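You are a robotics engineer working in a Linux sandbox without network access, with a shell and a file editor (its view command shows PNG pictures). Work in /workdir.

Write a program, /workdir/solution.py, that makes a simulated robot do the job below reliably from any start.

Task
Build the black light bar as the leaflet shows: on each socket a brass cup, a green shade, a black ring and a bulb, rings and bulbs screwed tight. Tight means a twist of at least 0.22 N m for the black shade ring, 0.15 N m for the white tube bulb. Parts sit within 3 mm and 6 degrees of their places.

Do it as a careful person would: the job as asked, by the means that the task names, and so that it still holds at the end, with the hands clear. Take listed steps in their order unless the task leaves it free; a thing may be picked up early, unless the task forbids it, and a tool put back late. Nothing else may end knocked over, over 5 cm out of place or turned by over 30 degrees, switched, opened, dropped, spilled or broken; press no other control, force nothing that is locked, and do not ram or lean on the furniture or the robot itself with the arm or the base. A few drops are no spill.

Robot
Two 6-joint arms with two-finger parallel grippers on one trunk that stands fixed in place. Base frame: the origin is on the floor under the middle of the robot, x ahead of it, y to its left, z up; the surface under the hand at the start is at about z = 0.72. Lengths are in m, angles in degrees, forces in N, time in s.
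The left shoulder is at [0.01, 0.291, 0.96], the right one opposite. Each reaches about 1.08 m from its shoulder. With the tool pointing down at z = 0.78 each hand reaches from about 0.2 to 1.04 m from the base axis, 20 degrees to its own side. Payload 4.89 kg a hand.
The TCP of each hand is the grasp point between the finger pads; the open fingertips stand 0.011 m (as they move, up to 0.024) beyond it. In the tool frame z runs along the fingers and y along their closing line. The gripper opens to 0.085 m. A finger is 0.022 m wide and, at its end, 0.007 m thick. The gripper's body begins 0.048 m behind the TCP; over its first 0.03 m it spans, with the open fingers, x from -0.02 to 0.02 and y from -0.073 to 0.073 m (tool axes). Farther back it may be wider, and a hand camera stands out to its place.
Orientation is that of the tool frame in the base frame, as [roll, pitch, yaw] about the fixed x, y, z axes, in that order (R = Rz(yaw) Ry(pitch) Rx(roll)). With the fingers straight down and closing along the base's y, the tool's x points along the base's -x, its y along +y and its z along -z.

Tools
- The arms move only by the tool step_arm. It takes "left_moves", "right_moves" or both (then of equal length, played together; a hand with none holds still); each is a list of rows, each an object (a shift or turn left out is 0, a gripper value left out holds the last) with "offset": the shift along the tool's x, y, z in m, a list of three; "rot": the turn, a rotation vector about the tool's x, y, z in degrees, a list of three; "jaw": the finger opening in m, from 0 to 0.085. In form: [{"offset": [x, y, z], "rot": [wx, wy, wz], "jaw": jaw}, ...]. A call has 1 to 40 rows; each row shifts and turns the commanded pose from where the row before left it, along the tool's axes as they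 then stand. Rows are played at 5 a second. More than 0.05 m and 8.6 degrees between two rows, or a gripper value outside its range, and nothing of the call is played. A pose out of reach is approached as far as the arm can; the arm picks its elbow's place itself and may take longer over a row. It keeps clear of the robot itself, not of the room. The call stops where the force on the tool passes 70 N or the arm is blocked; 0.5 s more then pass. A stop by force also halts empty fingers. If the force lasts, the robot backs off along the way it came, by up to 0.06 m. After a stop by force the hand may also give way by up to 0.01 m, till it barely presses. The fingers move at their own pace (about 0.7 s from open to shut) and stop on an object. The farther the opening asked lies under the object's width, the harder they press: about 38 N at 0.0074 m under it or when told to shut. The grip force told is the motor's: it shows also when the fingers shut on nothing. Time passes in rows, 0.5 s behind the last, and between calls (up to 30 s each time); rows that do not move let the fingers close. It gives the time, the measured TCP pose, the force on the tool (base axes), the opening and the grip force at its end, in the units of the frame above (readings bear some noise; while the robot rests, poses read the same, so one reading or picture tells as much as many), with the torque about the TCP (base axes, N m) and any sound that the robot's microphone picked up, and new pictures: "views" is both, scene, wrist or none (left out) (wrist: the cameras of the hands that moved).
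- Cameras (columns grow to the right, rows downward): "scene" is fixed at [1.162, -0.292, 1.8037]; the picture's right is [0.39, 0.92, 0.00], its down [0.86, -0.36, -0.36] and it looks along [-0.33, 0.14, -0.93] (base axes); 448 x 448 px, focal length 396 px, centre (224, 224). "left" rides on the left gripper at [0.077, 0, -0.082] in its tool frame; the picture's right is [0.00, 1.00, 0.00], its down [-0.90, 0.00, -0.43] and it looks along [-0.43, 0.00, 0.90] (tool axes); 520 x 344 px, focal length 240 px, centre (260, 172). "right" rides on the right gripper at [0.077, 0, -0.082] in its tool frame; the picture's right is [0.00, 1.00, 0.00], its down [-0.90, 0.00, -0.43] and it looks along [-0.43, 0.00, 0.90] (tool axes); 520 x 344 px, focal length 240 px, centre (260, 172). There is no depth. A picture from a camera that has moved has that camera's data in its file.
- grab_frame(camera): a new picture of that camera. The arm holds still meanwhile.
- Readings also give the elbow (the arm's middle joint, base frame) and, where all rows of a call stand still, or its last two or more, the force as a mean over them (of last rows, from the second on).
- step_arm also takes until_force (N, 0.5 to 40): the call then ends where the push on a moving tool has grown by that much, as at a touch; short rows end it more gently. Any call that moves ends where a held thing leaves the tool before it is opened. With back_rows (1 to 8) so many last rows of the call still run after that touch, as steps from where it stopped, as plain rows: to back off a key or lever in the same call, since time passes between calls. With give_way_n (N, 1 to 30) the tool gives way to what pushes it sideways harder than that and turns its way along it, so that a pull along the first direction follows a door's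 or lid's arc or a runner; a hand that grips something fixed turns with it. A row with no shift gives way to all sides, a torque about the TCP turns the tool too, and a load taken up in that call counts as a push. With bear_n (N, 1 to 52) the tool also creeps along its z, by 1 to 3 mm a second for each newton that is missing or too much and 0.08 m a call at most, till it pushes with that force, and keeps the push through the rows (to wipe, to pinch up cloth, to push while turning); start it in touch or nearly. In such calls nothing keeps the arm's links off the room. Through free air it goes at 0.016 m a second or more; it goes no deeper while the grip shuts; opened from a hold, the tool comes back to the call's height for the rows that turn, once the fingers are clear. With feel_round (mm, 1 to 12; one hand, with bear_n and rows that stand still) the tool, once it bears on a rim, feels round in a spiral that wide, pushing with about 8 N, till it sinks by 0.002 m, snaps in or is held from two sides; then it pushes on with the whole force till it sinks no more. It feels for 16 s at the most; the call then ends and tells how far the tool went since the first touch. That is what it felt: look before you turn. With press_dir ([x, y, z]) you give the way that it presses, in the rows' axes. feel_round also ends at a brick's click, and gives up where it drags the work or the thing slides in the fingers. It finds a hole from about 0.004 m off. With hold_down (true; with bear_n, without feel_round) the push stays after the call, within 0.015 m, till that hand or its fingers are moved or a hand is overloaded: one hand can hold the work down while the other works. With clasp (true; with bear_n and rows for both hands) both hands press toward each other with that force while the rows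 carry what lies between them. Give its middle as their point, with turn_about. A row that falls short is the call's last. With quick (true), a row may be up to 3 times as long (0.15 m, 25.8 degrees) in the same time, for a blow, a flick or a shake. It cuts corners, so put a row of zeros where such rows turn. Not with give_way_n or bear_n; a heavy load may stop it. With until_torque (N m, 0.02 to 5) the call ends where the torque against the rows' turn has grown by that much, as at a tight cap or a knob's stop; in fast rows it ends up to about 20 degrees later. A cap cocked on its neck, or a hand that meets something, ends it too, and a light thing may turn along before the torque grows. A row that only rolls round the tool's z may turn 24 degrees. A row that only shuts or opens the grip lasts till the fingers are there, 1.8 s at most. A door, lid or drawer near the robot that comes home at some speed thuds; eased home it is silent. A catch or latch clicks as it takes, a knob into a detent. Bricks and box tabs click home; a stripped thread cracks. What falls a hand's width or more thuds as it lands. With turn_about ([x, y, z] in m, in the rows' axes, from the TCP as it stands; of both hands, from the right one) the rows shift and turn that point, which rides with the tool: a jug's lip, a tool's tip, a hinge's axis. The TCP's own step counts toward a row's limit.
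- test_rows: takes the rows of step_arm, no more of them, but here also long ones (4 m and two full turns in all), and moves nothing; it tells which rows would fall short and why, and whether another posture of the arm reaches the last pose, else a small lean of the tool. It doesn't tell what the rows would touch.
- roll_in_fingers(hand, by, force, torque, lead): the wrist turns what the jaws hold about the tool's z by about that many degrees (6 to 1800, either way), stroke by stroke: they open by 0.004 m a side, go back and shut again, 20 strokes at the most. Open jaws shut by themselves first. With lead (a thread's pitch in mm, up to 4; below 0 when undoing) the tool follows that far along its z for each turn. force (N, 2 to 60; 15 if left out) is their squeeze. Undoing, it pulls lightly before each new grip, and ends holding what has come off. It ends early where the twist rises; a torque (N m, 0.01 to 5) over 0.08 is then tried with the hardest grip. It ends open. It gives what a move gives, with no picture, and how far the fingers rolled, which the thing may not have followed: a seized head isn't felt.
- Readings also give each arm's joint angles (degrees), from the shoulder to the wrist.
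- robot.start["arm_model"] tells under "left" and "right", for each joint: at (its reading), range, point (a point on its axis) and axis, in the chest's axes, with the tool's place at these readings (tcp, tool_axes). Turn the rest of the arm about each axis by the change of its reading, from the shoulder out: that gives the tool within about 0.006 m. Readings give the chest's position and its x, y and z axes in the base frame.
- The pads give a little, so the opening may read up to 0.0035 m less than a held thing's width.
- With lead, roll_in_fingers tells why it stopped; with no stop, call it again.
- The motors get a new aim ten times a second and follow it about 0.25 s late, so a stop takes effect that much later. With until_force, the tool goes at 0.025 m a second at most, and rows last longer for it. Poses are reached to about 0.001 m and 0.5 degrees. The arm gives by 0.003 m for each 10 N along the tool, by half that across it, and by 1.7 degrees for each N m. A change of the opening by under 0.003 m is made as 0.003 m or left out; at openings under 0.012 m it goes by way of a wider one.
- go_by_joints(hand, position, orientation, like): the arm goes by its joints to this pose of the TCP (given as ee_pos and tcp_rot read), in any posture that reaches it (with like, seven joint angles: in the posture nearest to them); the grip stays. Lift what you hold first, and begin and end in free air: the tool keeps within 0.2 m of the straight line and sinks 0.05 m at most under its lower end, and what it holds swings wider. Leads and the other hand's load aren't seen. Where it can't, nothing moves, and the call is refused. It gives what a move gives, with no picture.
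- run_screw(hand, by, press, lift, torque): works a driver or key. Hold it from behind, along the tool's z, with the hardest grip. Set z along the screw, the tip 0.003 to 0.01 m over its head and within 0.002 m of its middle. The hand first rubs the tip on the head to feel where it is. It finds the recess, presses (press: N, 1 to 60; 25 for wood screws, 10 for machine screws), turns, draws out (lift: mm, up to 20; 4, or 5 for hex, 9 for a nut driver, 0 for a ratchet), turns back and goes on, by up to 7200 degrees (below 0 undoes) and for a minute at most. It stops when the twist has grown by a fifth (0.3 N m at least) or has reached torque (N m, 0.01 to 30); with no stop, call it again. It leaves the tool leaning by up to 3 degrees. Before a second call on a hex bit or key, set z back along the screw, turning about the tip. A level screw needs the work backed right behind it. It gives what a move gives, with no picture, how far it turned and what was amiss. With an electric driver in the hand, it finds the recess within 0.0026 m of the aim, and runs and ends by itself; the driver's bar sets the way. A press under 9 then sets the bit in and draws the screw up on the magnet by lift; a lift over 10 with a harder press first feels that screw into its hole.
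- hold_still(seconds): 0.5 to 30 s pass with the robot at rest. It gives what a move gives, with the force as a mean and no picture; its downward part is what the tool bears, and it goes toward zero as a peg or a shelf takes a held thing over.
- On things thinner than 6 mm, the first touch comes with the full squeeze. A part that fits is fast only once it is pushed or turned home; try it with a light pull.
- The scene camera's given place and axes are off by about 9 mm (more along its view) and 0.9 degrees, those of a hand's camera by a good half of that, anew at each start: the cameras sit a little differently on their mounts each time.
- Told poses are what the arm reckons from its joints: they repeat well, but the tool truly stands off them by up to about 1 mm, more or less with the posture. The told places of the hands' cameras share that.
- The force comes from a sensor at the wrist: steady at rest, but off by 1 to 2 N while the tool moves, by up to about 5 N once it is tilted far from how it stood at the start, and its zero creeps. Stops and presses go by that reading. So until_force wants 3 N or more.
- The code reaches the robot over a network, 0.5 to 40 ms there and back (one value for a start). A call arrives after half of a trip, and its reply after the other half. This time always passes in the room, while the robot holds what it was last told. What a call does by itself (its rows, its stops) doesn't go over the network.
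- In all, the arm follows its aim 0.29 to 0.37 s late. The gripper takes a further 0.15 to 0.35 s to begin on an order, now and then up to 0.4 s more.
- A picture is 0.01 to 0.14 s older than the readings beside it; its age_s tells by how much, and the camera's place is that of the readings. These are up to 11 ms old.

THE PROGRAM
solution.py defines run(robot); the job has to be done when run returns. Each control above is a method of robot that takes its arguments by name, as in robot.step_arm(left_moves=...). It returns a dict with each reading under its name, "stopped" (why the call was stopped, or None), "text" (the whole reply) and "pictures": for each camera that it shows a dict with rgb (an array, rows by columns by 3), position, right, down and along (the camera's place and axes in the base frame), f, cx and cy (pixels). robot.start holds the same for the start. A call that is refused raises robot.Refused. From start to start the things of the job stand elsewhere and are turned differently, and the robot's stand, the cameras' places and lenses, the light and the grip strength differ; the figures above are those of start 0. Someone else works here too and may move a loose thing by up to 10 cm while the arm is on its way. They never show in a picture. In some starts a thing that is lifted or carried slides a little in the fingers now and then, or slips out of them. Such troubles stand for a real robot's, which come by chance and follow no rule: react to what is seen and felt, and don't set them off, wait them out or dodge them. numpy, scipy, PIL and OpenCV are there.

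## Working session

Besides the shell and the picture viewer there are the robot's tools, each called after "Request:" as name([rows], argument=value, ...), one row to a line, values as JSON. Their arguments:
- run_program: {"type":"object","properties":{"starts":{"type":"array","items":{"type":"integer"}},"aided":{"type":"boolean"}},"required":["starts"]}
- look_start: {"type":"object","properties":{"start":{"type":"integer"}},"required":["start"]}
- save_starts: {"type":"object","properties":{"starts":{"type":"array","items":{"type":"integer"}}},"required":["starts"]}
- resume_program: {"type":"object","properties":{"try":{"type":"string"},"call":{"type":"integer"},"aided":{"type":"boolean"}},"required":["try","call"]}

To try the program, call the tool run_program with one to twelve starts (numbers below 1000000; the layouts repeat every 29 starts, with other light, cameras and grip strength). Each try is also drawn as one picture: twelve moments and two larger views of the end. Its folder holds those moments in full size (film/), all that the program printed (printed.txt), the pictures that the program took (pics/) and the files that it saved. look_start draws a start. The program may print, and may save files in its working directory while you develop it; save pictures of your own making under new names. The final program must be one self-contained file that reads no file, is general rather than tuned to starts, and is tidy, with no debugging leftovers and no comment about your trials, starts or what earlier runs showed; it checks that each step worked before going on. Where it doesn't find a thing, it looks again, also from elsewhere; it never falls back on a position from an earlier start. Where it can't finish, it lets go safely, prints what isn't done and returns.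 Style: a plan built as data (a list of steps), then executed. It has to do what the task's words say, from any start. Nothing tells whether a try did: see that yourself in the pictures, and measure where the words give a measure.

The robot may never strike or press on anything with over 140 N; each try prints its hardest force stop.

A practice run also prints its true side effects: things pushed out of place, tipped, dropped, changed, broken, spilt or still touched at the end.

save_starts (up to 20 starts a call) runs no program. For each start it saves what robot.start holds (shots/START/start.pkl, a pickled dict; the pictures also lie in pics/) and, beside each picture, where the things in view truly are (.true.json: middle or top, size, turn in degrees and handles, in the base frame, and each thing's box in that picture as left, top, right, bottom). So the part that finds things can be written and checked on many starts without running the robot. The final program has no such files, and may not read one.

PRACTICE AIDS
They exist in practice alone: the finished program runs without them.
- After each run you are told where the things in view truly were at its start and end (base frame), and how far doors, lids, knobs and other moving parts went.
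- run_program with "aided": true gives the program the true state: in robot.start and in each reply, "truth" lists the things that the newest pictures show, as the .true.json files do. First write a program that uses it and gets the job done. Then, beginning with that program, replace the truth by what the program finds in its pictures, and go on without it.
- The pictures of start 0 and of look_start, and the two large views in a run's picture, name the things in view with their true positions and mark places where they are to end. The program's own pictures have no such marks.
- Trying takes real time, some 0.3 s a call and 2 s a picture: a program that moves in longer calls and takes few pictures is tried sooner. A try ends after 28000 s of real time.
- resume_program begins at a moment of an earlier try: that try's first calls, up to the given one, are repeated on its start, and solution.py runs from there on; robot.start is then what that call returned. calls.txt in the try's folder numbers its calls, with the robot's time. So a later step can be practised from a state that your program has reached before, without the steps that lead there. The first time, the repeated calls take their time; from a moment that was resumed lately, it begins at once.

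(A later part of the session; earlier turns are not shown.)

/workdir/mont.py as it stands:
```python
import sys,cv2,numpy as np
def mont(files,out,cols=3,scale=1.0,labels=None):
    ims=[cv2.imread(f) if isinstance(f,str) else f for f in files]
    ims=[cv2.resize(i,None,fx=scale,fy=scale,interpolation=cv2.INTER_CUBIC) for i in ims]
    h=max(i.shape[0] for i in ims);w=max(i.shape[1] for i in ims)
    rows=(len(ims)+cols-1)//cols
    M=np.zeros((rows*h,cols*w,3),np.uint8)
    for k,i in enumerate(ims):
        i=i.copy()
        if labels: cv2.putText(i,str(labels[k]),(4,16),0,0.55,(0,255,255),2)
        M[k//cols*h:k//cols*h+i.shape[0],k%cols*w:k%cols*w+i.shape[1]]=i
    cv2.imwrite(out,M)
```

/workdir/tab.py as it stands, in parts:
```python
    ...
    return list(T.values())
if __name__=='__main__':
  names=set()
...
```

View /workdir/v/a.png

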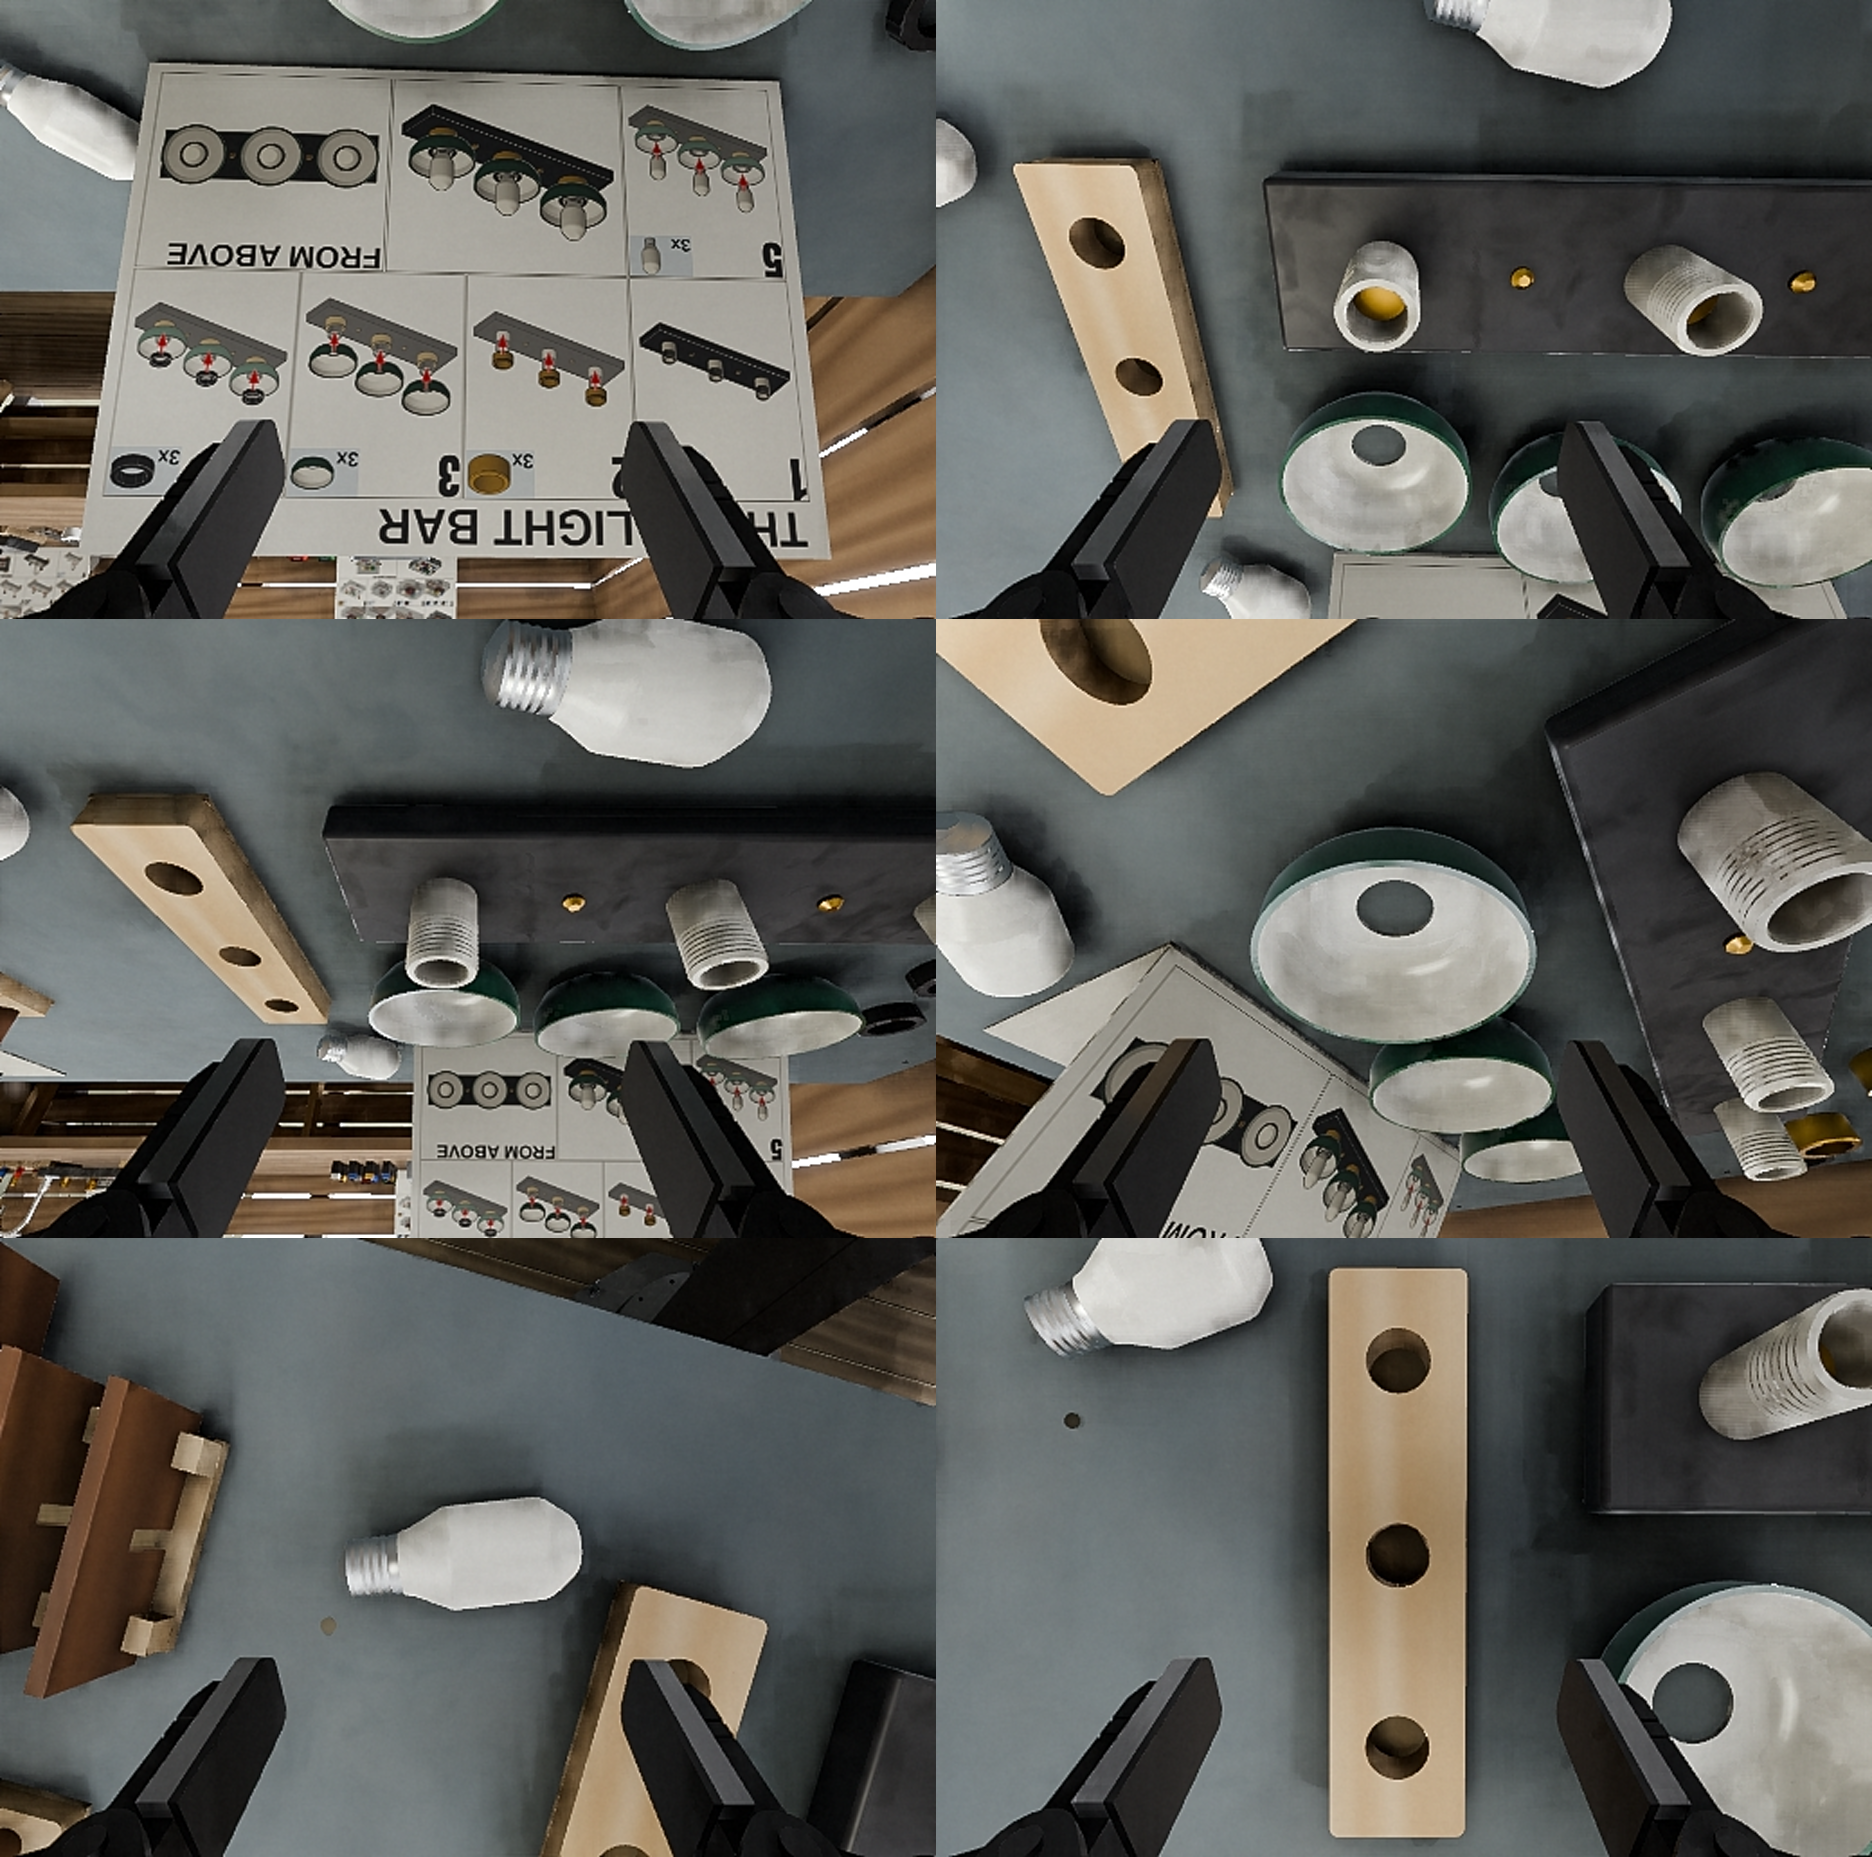

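View /workdir/runs/004_start12/film.png

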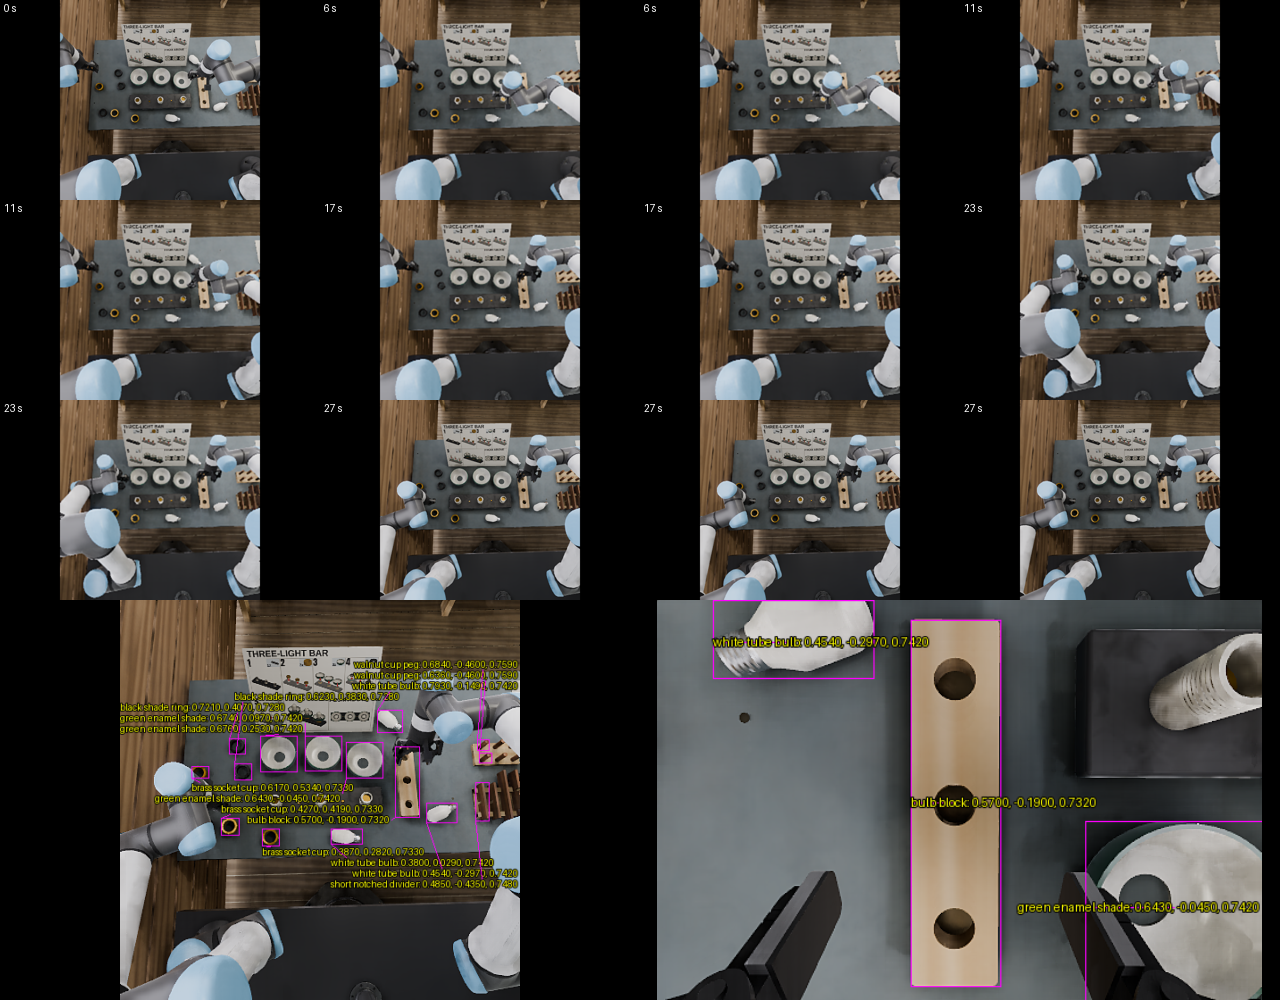

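```bash
cd /workdir;  python3 -c "
from mont import *
import glob
f=['runs/004_start12/pics/0%s_left.png'%k for k in ('10','12','14','15')]
mont(f,'v/a.png',2,1.8)
"
cat > geo.py <<'E'
import json,numpy as np,cv2
np.set_printoptions(precision=4,suppress=True,linewidth=200)
def cam(f):
    c=json.load(open(f.replace('.png','.json')));return {k:np.array(v) for k,v in c.items()}
def ray(c,u,v): return c['along']+c['right']*(u-c['cx'])/c['f']+c['down']*(v-c['cy'])/c['f']
def hit(c,u,v,z): r=ray(c,u,v);return c['position']+r*(z-c['position'][2])/r[2]
def proj(c,P):
    d=np.array(P)-c['position'];w=d@c['along'];return np.stack([c['cx']+c['f']*(d@c['right'])/w,c['cy']+c['f']*(d@c['down'])/w],-1)
def topdown(f,z=0.72,x=(0.2,1.2),y=(-0.8,0.8),res=0.002):
    c=cam(f);im=cv2.imread(f)
    X,Y=np.meshgrid(np.arange(x[1],x[0],-res),np.arange(y[1],y[0],-res),indexing='ij')
    uv=(proj(c,np.stack([X,Y,0*X+z],-1))-0.5).astype(np.float32)
    return cv2.remap(im,uv[...,0],uv[...,1],cv2.INTER_CUBIC)
E
python3 -c "
from geo import *
from mont import *
ims=[]
for i in [0,2,12,22,23,15]:
    im=topdown(f'shots/{i}/pics/000_scene.png')
    for x in np.arange(0.2,1.2,0.1): cv2.line(im,(0,int((1.2-x)/0.002)),(800,int((1.2-x)/0.002)),(0,255,0),1)
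    for y in np.arange(-0.8,0.8,0.1): cv2.line(im,(int((0.8-y)/0.002),0),(int((0.8-y)/0.002),500),(0,255,0) if abs(y)>.01 else (0,0,255),1)
    ims.append(im)
mont(ims,'v/b.png',2,1,[0,2,12,22,23,15])
"
```

```text
(no output)
```

View /workdir/v/a.png

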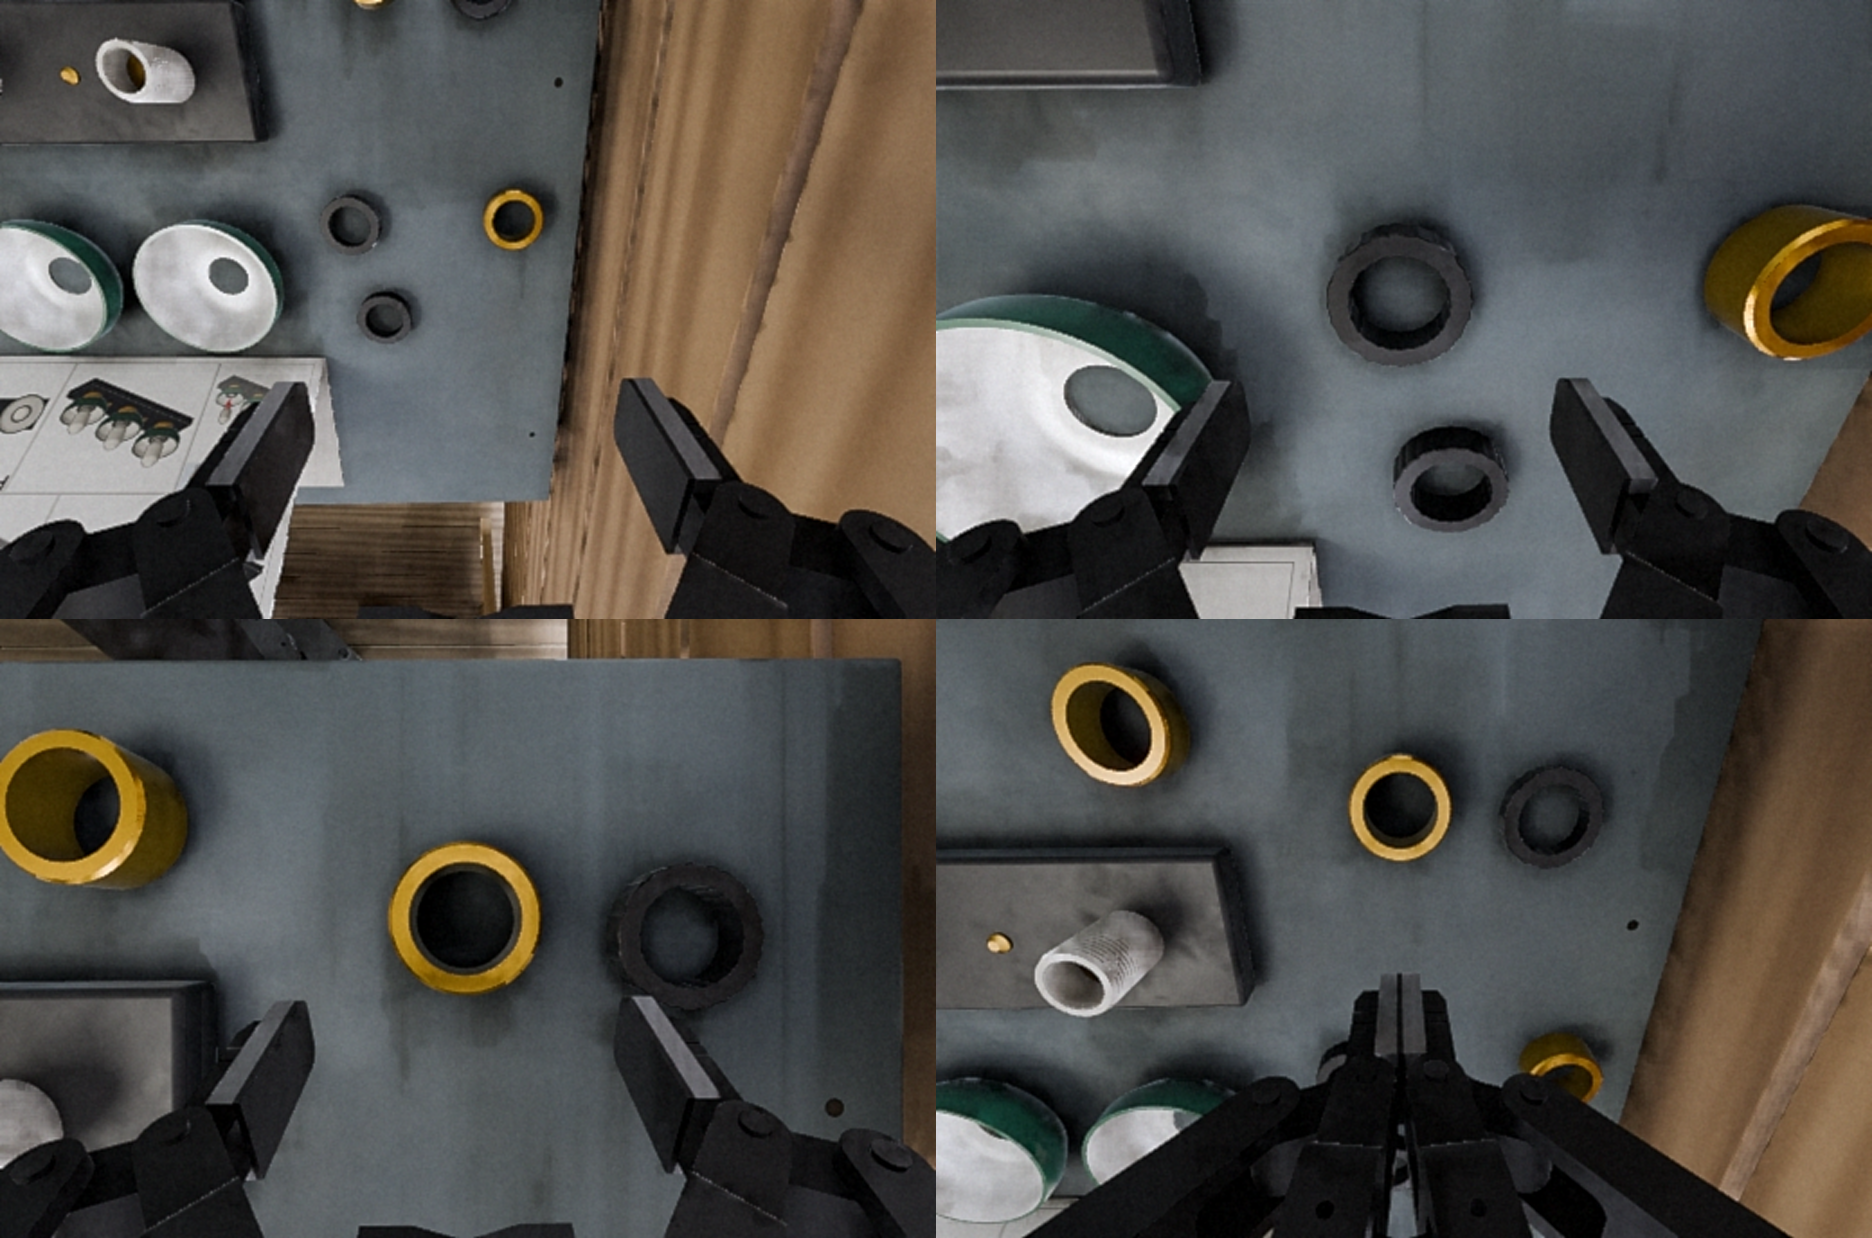

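View /workdir/v/b.png

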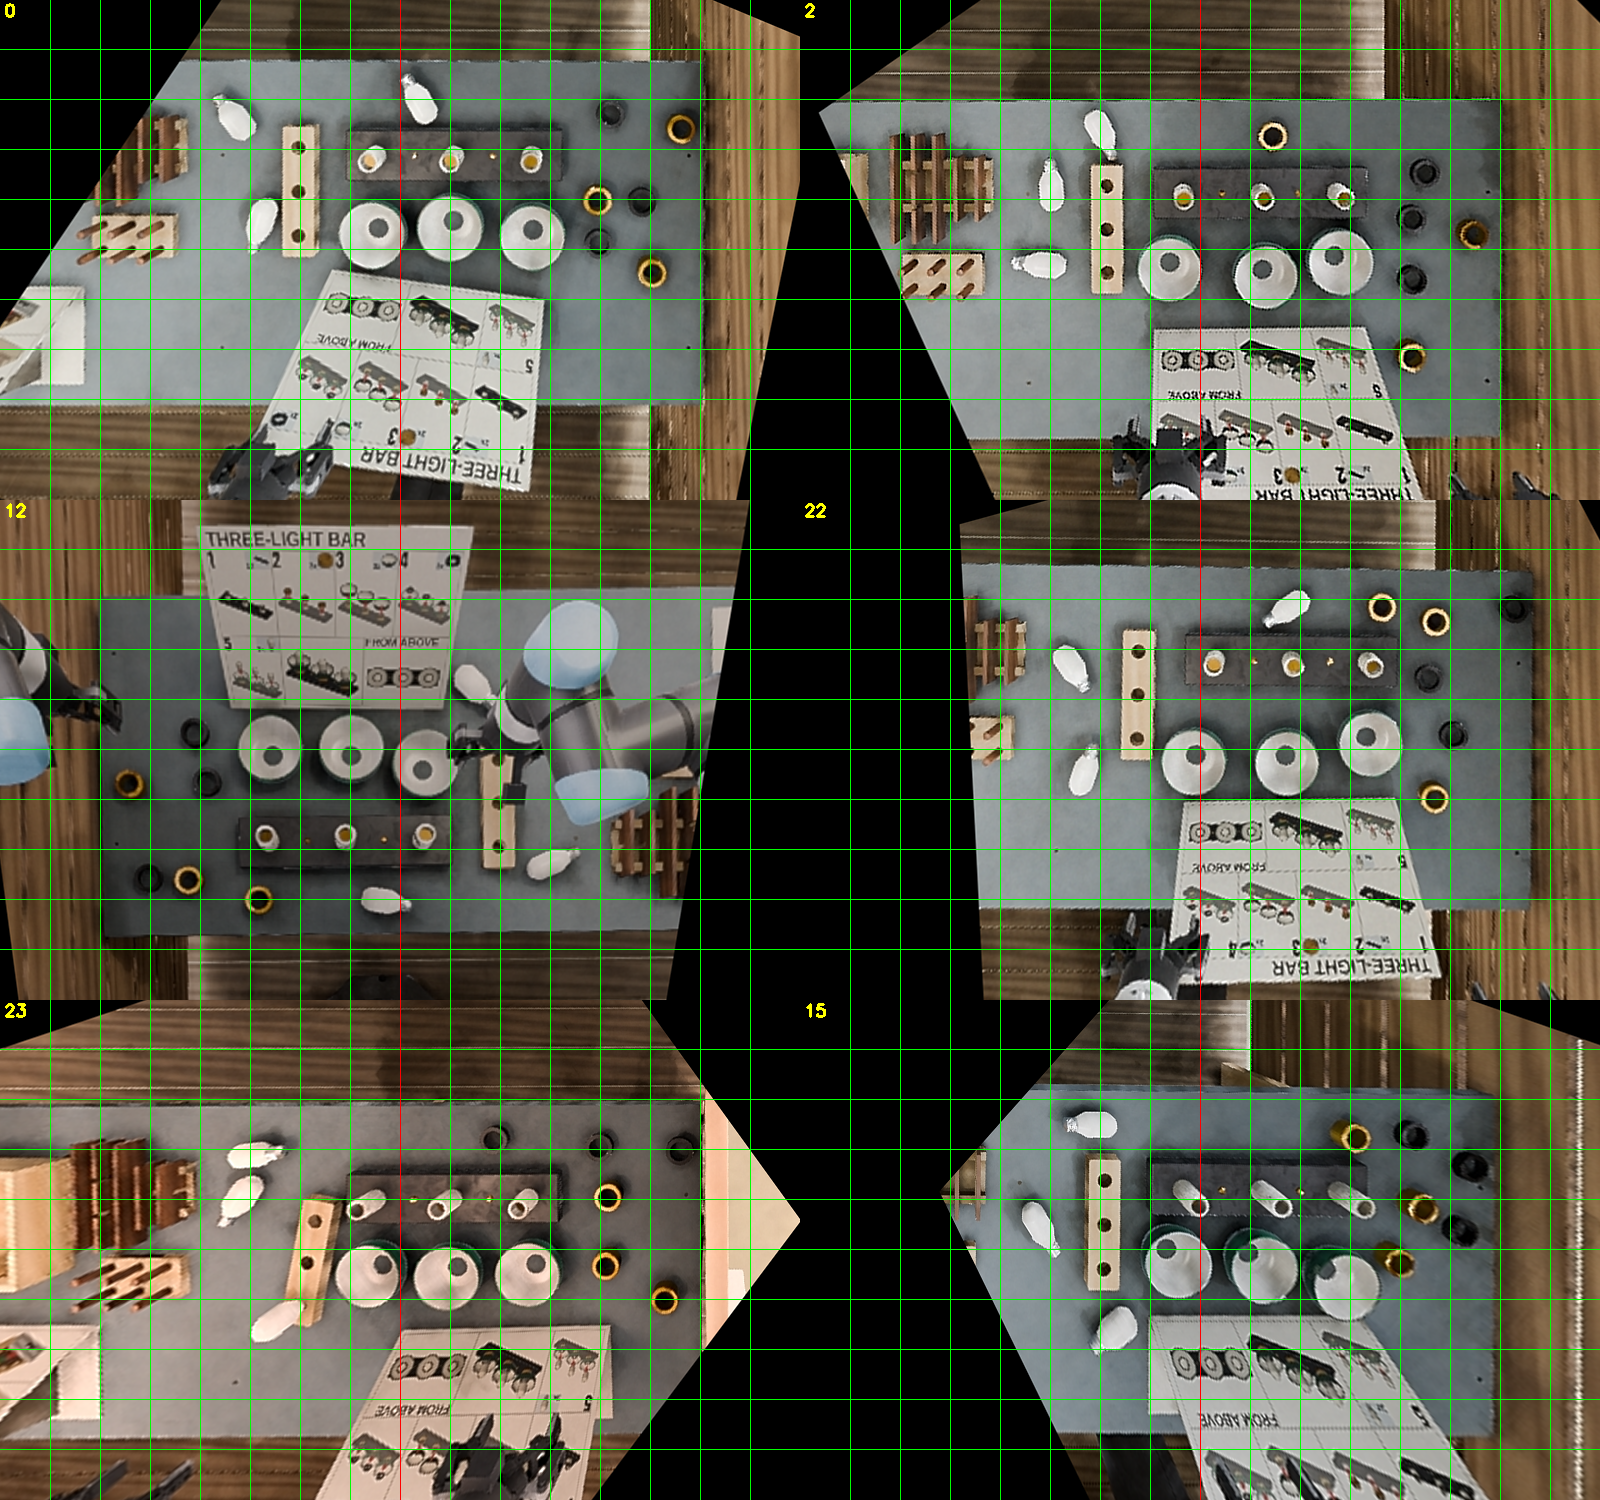

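```bash
cd /workdir; cat > ba0.py <<'E'
from geo import *
from mont import *
from scipy.optimize import least_squares
from scipy.spatial.transform import Rotation as Rot
from scipy.ndimage import map_coordinates
D='runs/004_start12/pics/'
def corr(c,m):
    A=np.stack([c['right'],c['down'],c['along']],1);B=A@Rot.from_rotvec(m[3:6]).as_matrix()
    return dict(c,position=c['position']+A@m[:3],right=B[:,0],down=B[:,1],along=B[:,2],f=c['f']*(1+m[6]))
th=np.linspace(0,2*np.pi,48,endpoint=False)
def circ(x,y,z,r): return np.stack([x+r*np.cos(th),y+r*np.sin(th),z+0*th],1)
def edges(im,uv,w,pol):
    t=np.roll(uv,-1,0)-np.roll(uv,1,0);n=np.stack([t[:,1],-t[:,0]],1);n/=np.linalg.norm(n,axis=1)[:,None]
    n*=np.sign(((uv-uv.mean(0))*n).sum(1))[:,None]
    s=np.arange(-w,w+.01,.25);P=uv[:,None]+s[None,:,None]*n[:,None]-.5
    g=np.gradient(map_coordinates(im,[P[...,1],P[...,0]],order=1,mode='nearest'),axis=1)*4
    g=g*pol if pol else abs(g)
    k=g.argmax(1);ok=(g.max(1)>6)&(k>0)&(k<len(s)-1)&(uv>3).all(1)&(uv<[517,341]).all(1)
    return uv+s[k][:,None]*n,n,ok
def run(hand,files,par,circles,free):
    names=list(par);x0=np.r_[np.zeros(7),[par[k] for k in names]];x=x0.copy()
    ims={k:cv2.GaussianBlur(cv2.imread(D+f'{k}_{hand}.png').astype(np.float32)[...,2],(0,0),.8) for k in files}
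    cs={k:cam(D+f'{k}_{hand}.png') for k in files}
    sig=np.r_[[.005]*3,[.01]*3,1e-6,[free.get(k,.003) for k in names]]
    def uvs(x):
        p=dict(zip(names,x[7:]));return [proj(corr(cs[k],x),circ(*fn(p))) for fn,pol,ks in circles for k in ks]
    L=[(k,pol) for fn,pol,ks in circles for k in ks]
    for w in (12,8,5,3,2,2):
        E=[edges(ims[k],uv,w,pol) for (k,pol),uv in zip(L,uvs(x))]
        res=lambda x:np.concatenate([((uv-e)*n).sum(1)[ok] for uv,(e,n,ok) in zip(uvs(x),E)]+[(x-x0)/sig])
        r=least_squares(res,x,loss='cauchy',f_scale=w/4,x_scale=sig);x=r.x
        print(w,np.median(abs(r.fun)))
    print(x[:7],{k:round(float(v),4) for k,v in zip(names,x[7:])})
    out={k:cv2.resize(cv2.imread(D+f'{k}_{hand}.png'),None,fx=2,fy=2,interpolation=cv2.INTER_CUBIC) for k in files}
    for (k,pol),uv in zip(L,uvs(x)):
        for u in uv: cv2.circle(out[k],tuple(int(a) for a in u*2),1,(0,0,255),-1)
    return x,out
if __name__=='__main__':
  par=dict(bx=.5,by=.11,sp=.14,sz=.794,so=.0195,si=.0145,hx=.643,hy=-.045,hz=.764,hr=.0595,hh=.02,h0=.722,kx=.57,ky=-.19,kz=.744,kr=.014,ks=.085)
  C=[(lambda p:(p['bx'],p['by']-p['sp'],p['sz'],p['so']),-1,['000','002','004']),(lambda p:(p['bx'],p['by']-p['sp'],p['sz'],p['si']),1,['000','002','004','005']),
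   (lambda p:(p['bx'],p['by'],p['sz'],p['so']),-1,['000','002','004']),(lambda p:(p['bx'],p['by'],p['sz'],p['si']),1,['000','002','004','005']),
   (lambda p:(p['hx'],p['hy'],p['hz'],p['hr']),-1,['000','002','005']),(lambda p:(p['hx'],p['hy'],p['h0'],p['hh']),1,['000','002','005','008']),
   (lambda p:(p['kx'],p['ky'],p['kz'],p['kr']),1,['000','002','004','008']),(lambda p:(p['kx']-p['ks'],p['ky'],p['kz'],p['kr']),1,['000','002','004','008']),(lambda p:(p['kx']+p['ks'],p['ky'],p['kz'],p['kr']),1,['000','004','008'])]
  x,out=run('right',['000','002','004','005','008'],par,C,{'kz':.0003})
  np.save('m_right.npy',x[:7])
  par=dict(ax=.427,ay=.419,bx=.387,by=.282,cz=.746,co=.027,ci=.02,rx=.623,ry=.383,rz=.736,ro=.027,ri=.019,sx=.5,sy=.25,sz=.794,si=.0145,ex=.617,ey=.534)
  C=[(lambda p:(p['ax'],p['ay'],p['cz'],p['ci']),1,['014','015']),(lambda p:(p['bx'],p['by'],p['cz'],p['ci']),1,['014','015']),(lambda p:(p['ex'],p['ey'],p['cz'],p['ci']),1,['000','010','012']),
   (lambda p:(p['ax'],p['ay'],p['cz'],p['co']),-1,['014']),(lambda p:(p['rx'],p['ry'],p['rz'],p['ri']),0,['012']),(lambda p:(p['rx'],p['ry'],p['rz'],p['ro']),0,['012']),
   (lambda p:(p['sx'],p['sy'],p['sz'],p['si']),1,['000','010','015'])]
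  x,o2=run('left',['000','010','012','014','015'],par,C,{'cz':.0003,'rz':.0003,'sz':.0003})
  np.save('m_left.npy',x[:7])
  mont([out['002'],out['005'],o2['012'],o2['014']],'v/a.png',2,0.8)
E
python3 ba0.py
```

```text
12 0.8490346306781759
8 0.27350081404464466
5 0.24076825636763538
3 0.22871721267639744
2 0.2354685289243867
2 0.24486303389748992
[ 0.004  -0.006   0.011  -0.0086  0.0025 -0.0079 -0.    ] {'bx': 0.4992, 'by': 0.1108, 'sp': 0.1497, 'sz': 0.7928, 'so': 0.018, 'si': 0.0139, 'hx': 0.642, 'hy': -0.0439, 'hz': 0.7631, 'hr': 0.0596, 'hh': 0.0199, 'h0': 0.7219, 'kx': 0.5694, 'ky': -0.1889, 'kz': 0.7424, 'kr': 0.014, 'ks': 0.0851}
12 0.3211969006666733
8 0.22858931936619353
5 0.23043442876000775
3 0.23281132772937224
2 0.23483416734096135
2 0.24501611178016275
[-0.0003  0.0031 -0.003   0.005   0.0071  0.0099 -0.    ] {'ax': 0.4261, 'ay': 0.4192, 'bx': 0.386, 'by': 0.2813, 'cz': 0.7434, 'co': 0.0256, 'ci': 0.0196, 'rx': 0.6218, 'ry': 0.3834, 'rz': 0.736, 'ro': 0.0264, 'ri': 0.019, 'sx': 0.4998, 'sy': 0.2593, 'sz': 0.791, 'si': 0.0139, 'ex': 0.6167, 'ey': 0.5338}
```

View /workdir/v/a.png

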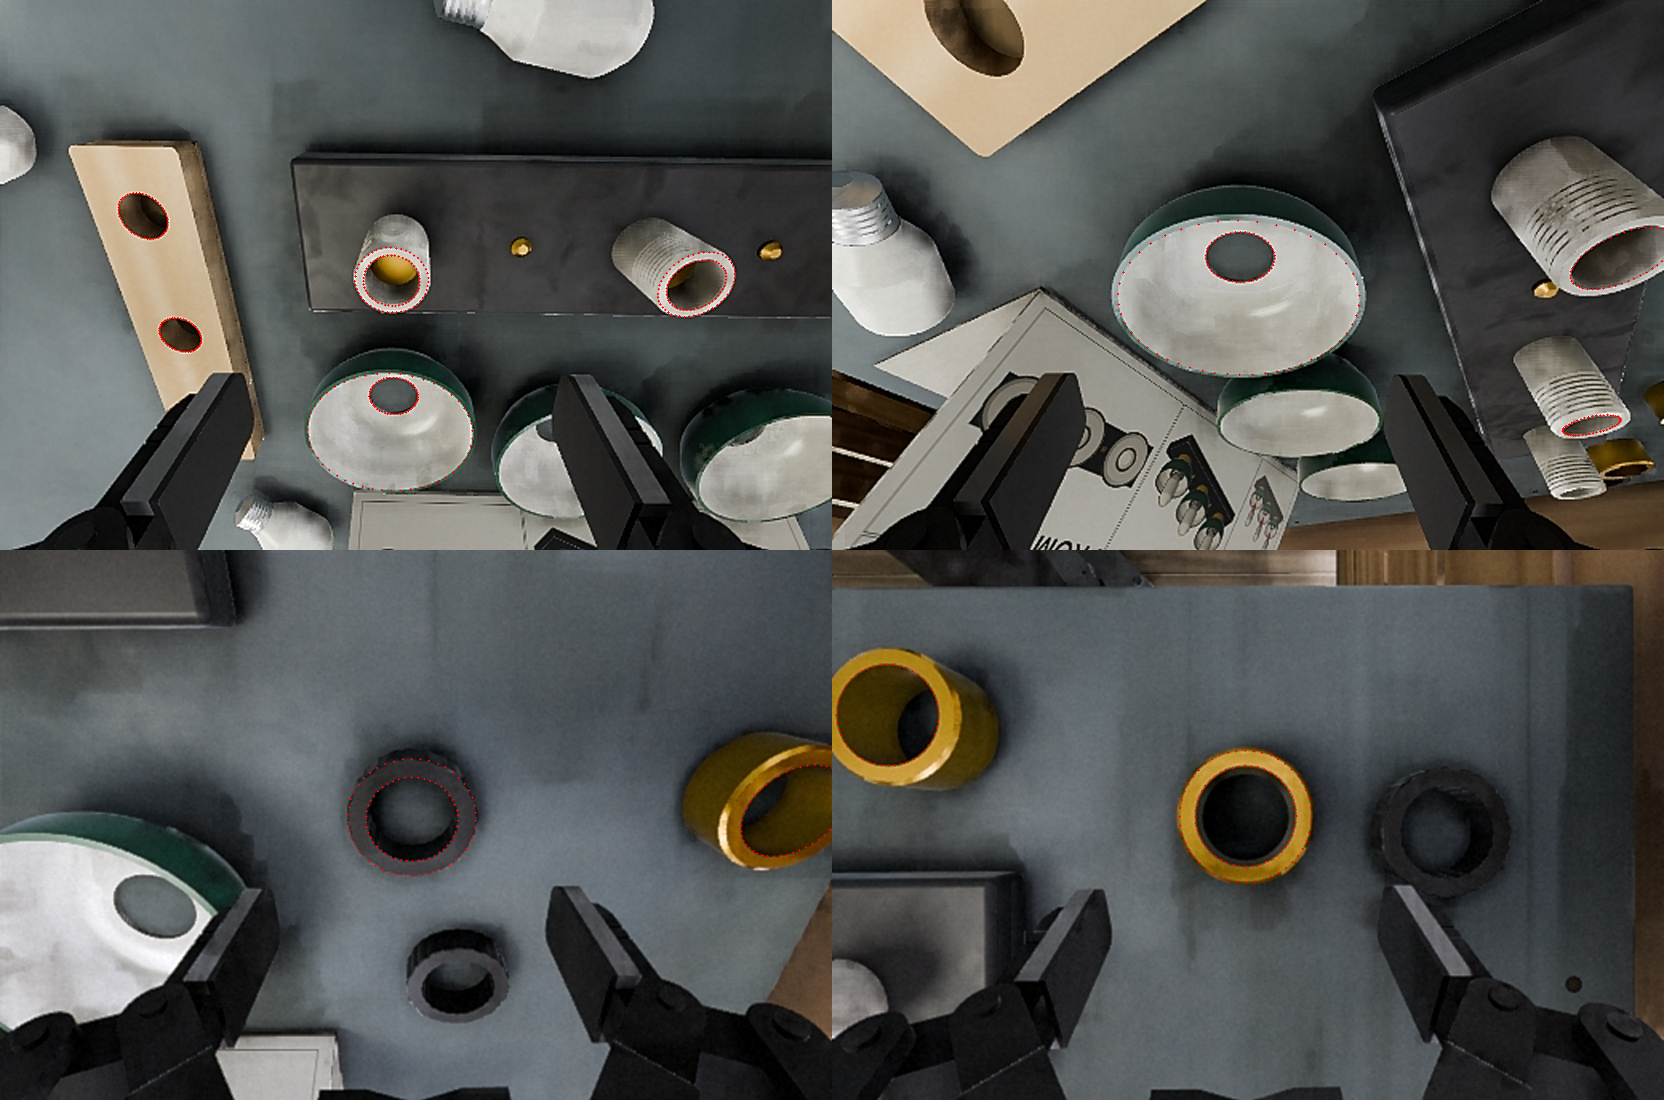

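```bash
cd /workdir; cat > prof.py <<'E'
from ba0 import *
m=np.load('m_right.npy')
def plane(f,o,a,b,ra,rb,res):
    c=corr(cam(f),m);im=cv2.imread(f)
    B,A=np.meshgrid(np.arange(rb[1],rb[0],-res),np.arange(ra[0],ra[1],res),indexing='ij')
    P=np.array(o)+A[...,None]*np.array(a)+B[...,None]*np.array(b)
    uv=(proj(c,P)-.5).astype(np.float32);out=cv2.remap(im,uv[...,0],uv[...,1],cv2.INTER_CUBIC)
    for x in np.arange(np.ceil(ra[0]*100),ra[1]*100): cv2.line(out,(int((x/100-ra[0])/res),0),(int((x/100-ra[0])/res),2000),(0,0,255) if x==0 else (0,200,0),1)
    for y in np.arange(np.ceil(rb[0]*100),rb[1]*100): cv2.line(out,(0,int((rb[1]-y/100)/res)),(2000,int((rb[1]-y/100)/res)),(0,0,255) if y==0 else (0,200,0),1)
    return out
a=np.radians(-164+90);e=np.array([np.cos(a),np.sin(a),-.05]);n=np.array([-e[1],e[0],0])
o1=plane(D+'007_right.png',[.4535,-.2962,.741],e,n,(-.065,.065),(-.035,.035),.00015)
c=corr(cam(D+'004_right.png'),m);im=cv2.resize(cv2.imread(D+'004_right.png'),None,fx=6,fy=6,interpolation=cv2.INTER_CUBIC)
im=np.clip((im/255.)**0.6*255,0,255).astype(np.uint8)
for r,h in [(.036,0),(.048,.008),(.057,.02),(.0615,.034),(.0625,.044)]:
    for X,Y in [(.642,-.0439),(.673,.098)]:
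        for u in proj(c,circ(X,Y,.719+h,r)): cv2.circle(im,tuple(int(a) for a in u*6),1,(0,0,255),-1)
for r,h in [(.0185,.02),(.0185,.0),(.0185,.074)]:
        for u in proj(c,circ(.4992,.1108-.15,.719+h,r)): cv2.circle(im,tuple(int(a) for a in u*6),1,(0,0,255),-1)
o2=im[800:1500,1180:2330]
c=corr(cam(D+'005_right.png'),m);im=cv2.resize(cv2.imread(D+'005_right.png'),None,fx=5,fy=5,interpolation=cv2.INTER_CUBIC)
im=np.clip((im/255.)**0.6*255,0,255).astype(np.uint8)
for r,h in [(.036,0),(.048,.008),(.057,.02),(.0615,.034),(.0625,.044)]:
    for X,Y in [(.642,-.0439),(.673,.098)]:
        for u in proj(c,circ(X,Y,.719+h,r)): cv2.circle(im,tuple(int(a) for a in u*5),1,(0,0,255),-1)
o3=im[520:1520,820:1800]
M=np.zeros((1200,2130,3),np.uint8);M[:o1.shape[0],:o1.shape[1]]=o1;M[500:1200,:1150]=o2;M[:1000,1150:]=o3;cv2.imwrite('v/a.png',M)
# leaflet corners
def tri(obs):
    A=np.zeros((3,3));b=np.zeros(3)
    for f,u,v in obs:
        c=corr(cam(D+f),m) if 'right' in f else cam(D+f);r=ray(c,u,v);r/=np.linalg.norm(r);P=np.eye(3)-np.outer(r,r);A+=P;b+=P@c['position']
    return np.linalg.solve(A,b)
c=corr(cam(D+'001_right.png'),m)
for u,v in [(150,63),(780,80)]: print(hit(c,u/1.8,v/1.8,.722))
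for u,v in [(77,556),(831,558)]: print(hit(c,u/1.8,v/1.8,.984))
E
python3 prof.py
```

```text
[ 0.7638 -0.0844  0.722 ]
[0.7704 0.338  0.722 ]
[ 0.9129 -0.0864  0.984 ]
[0.9162 0.3301 0.984 ]
```

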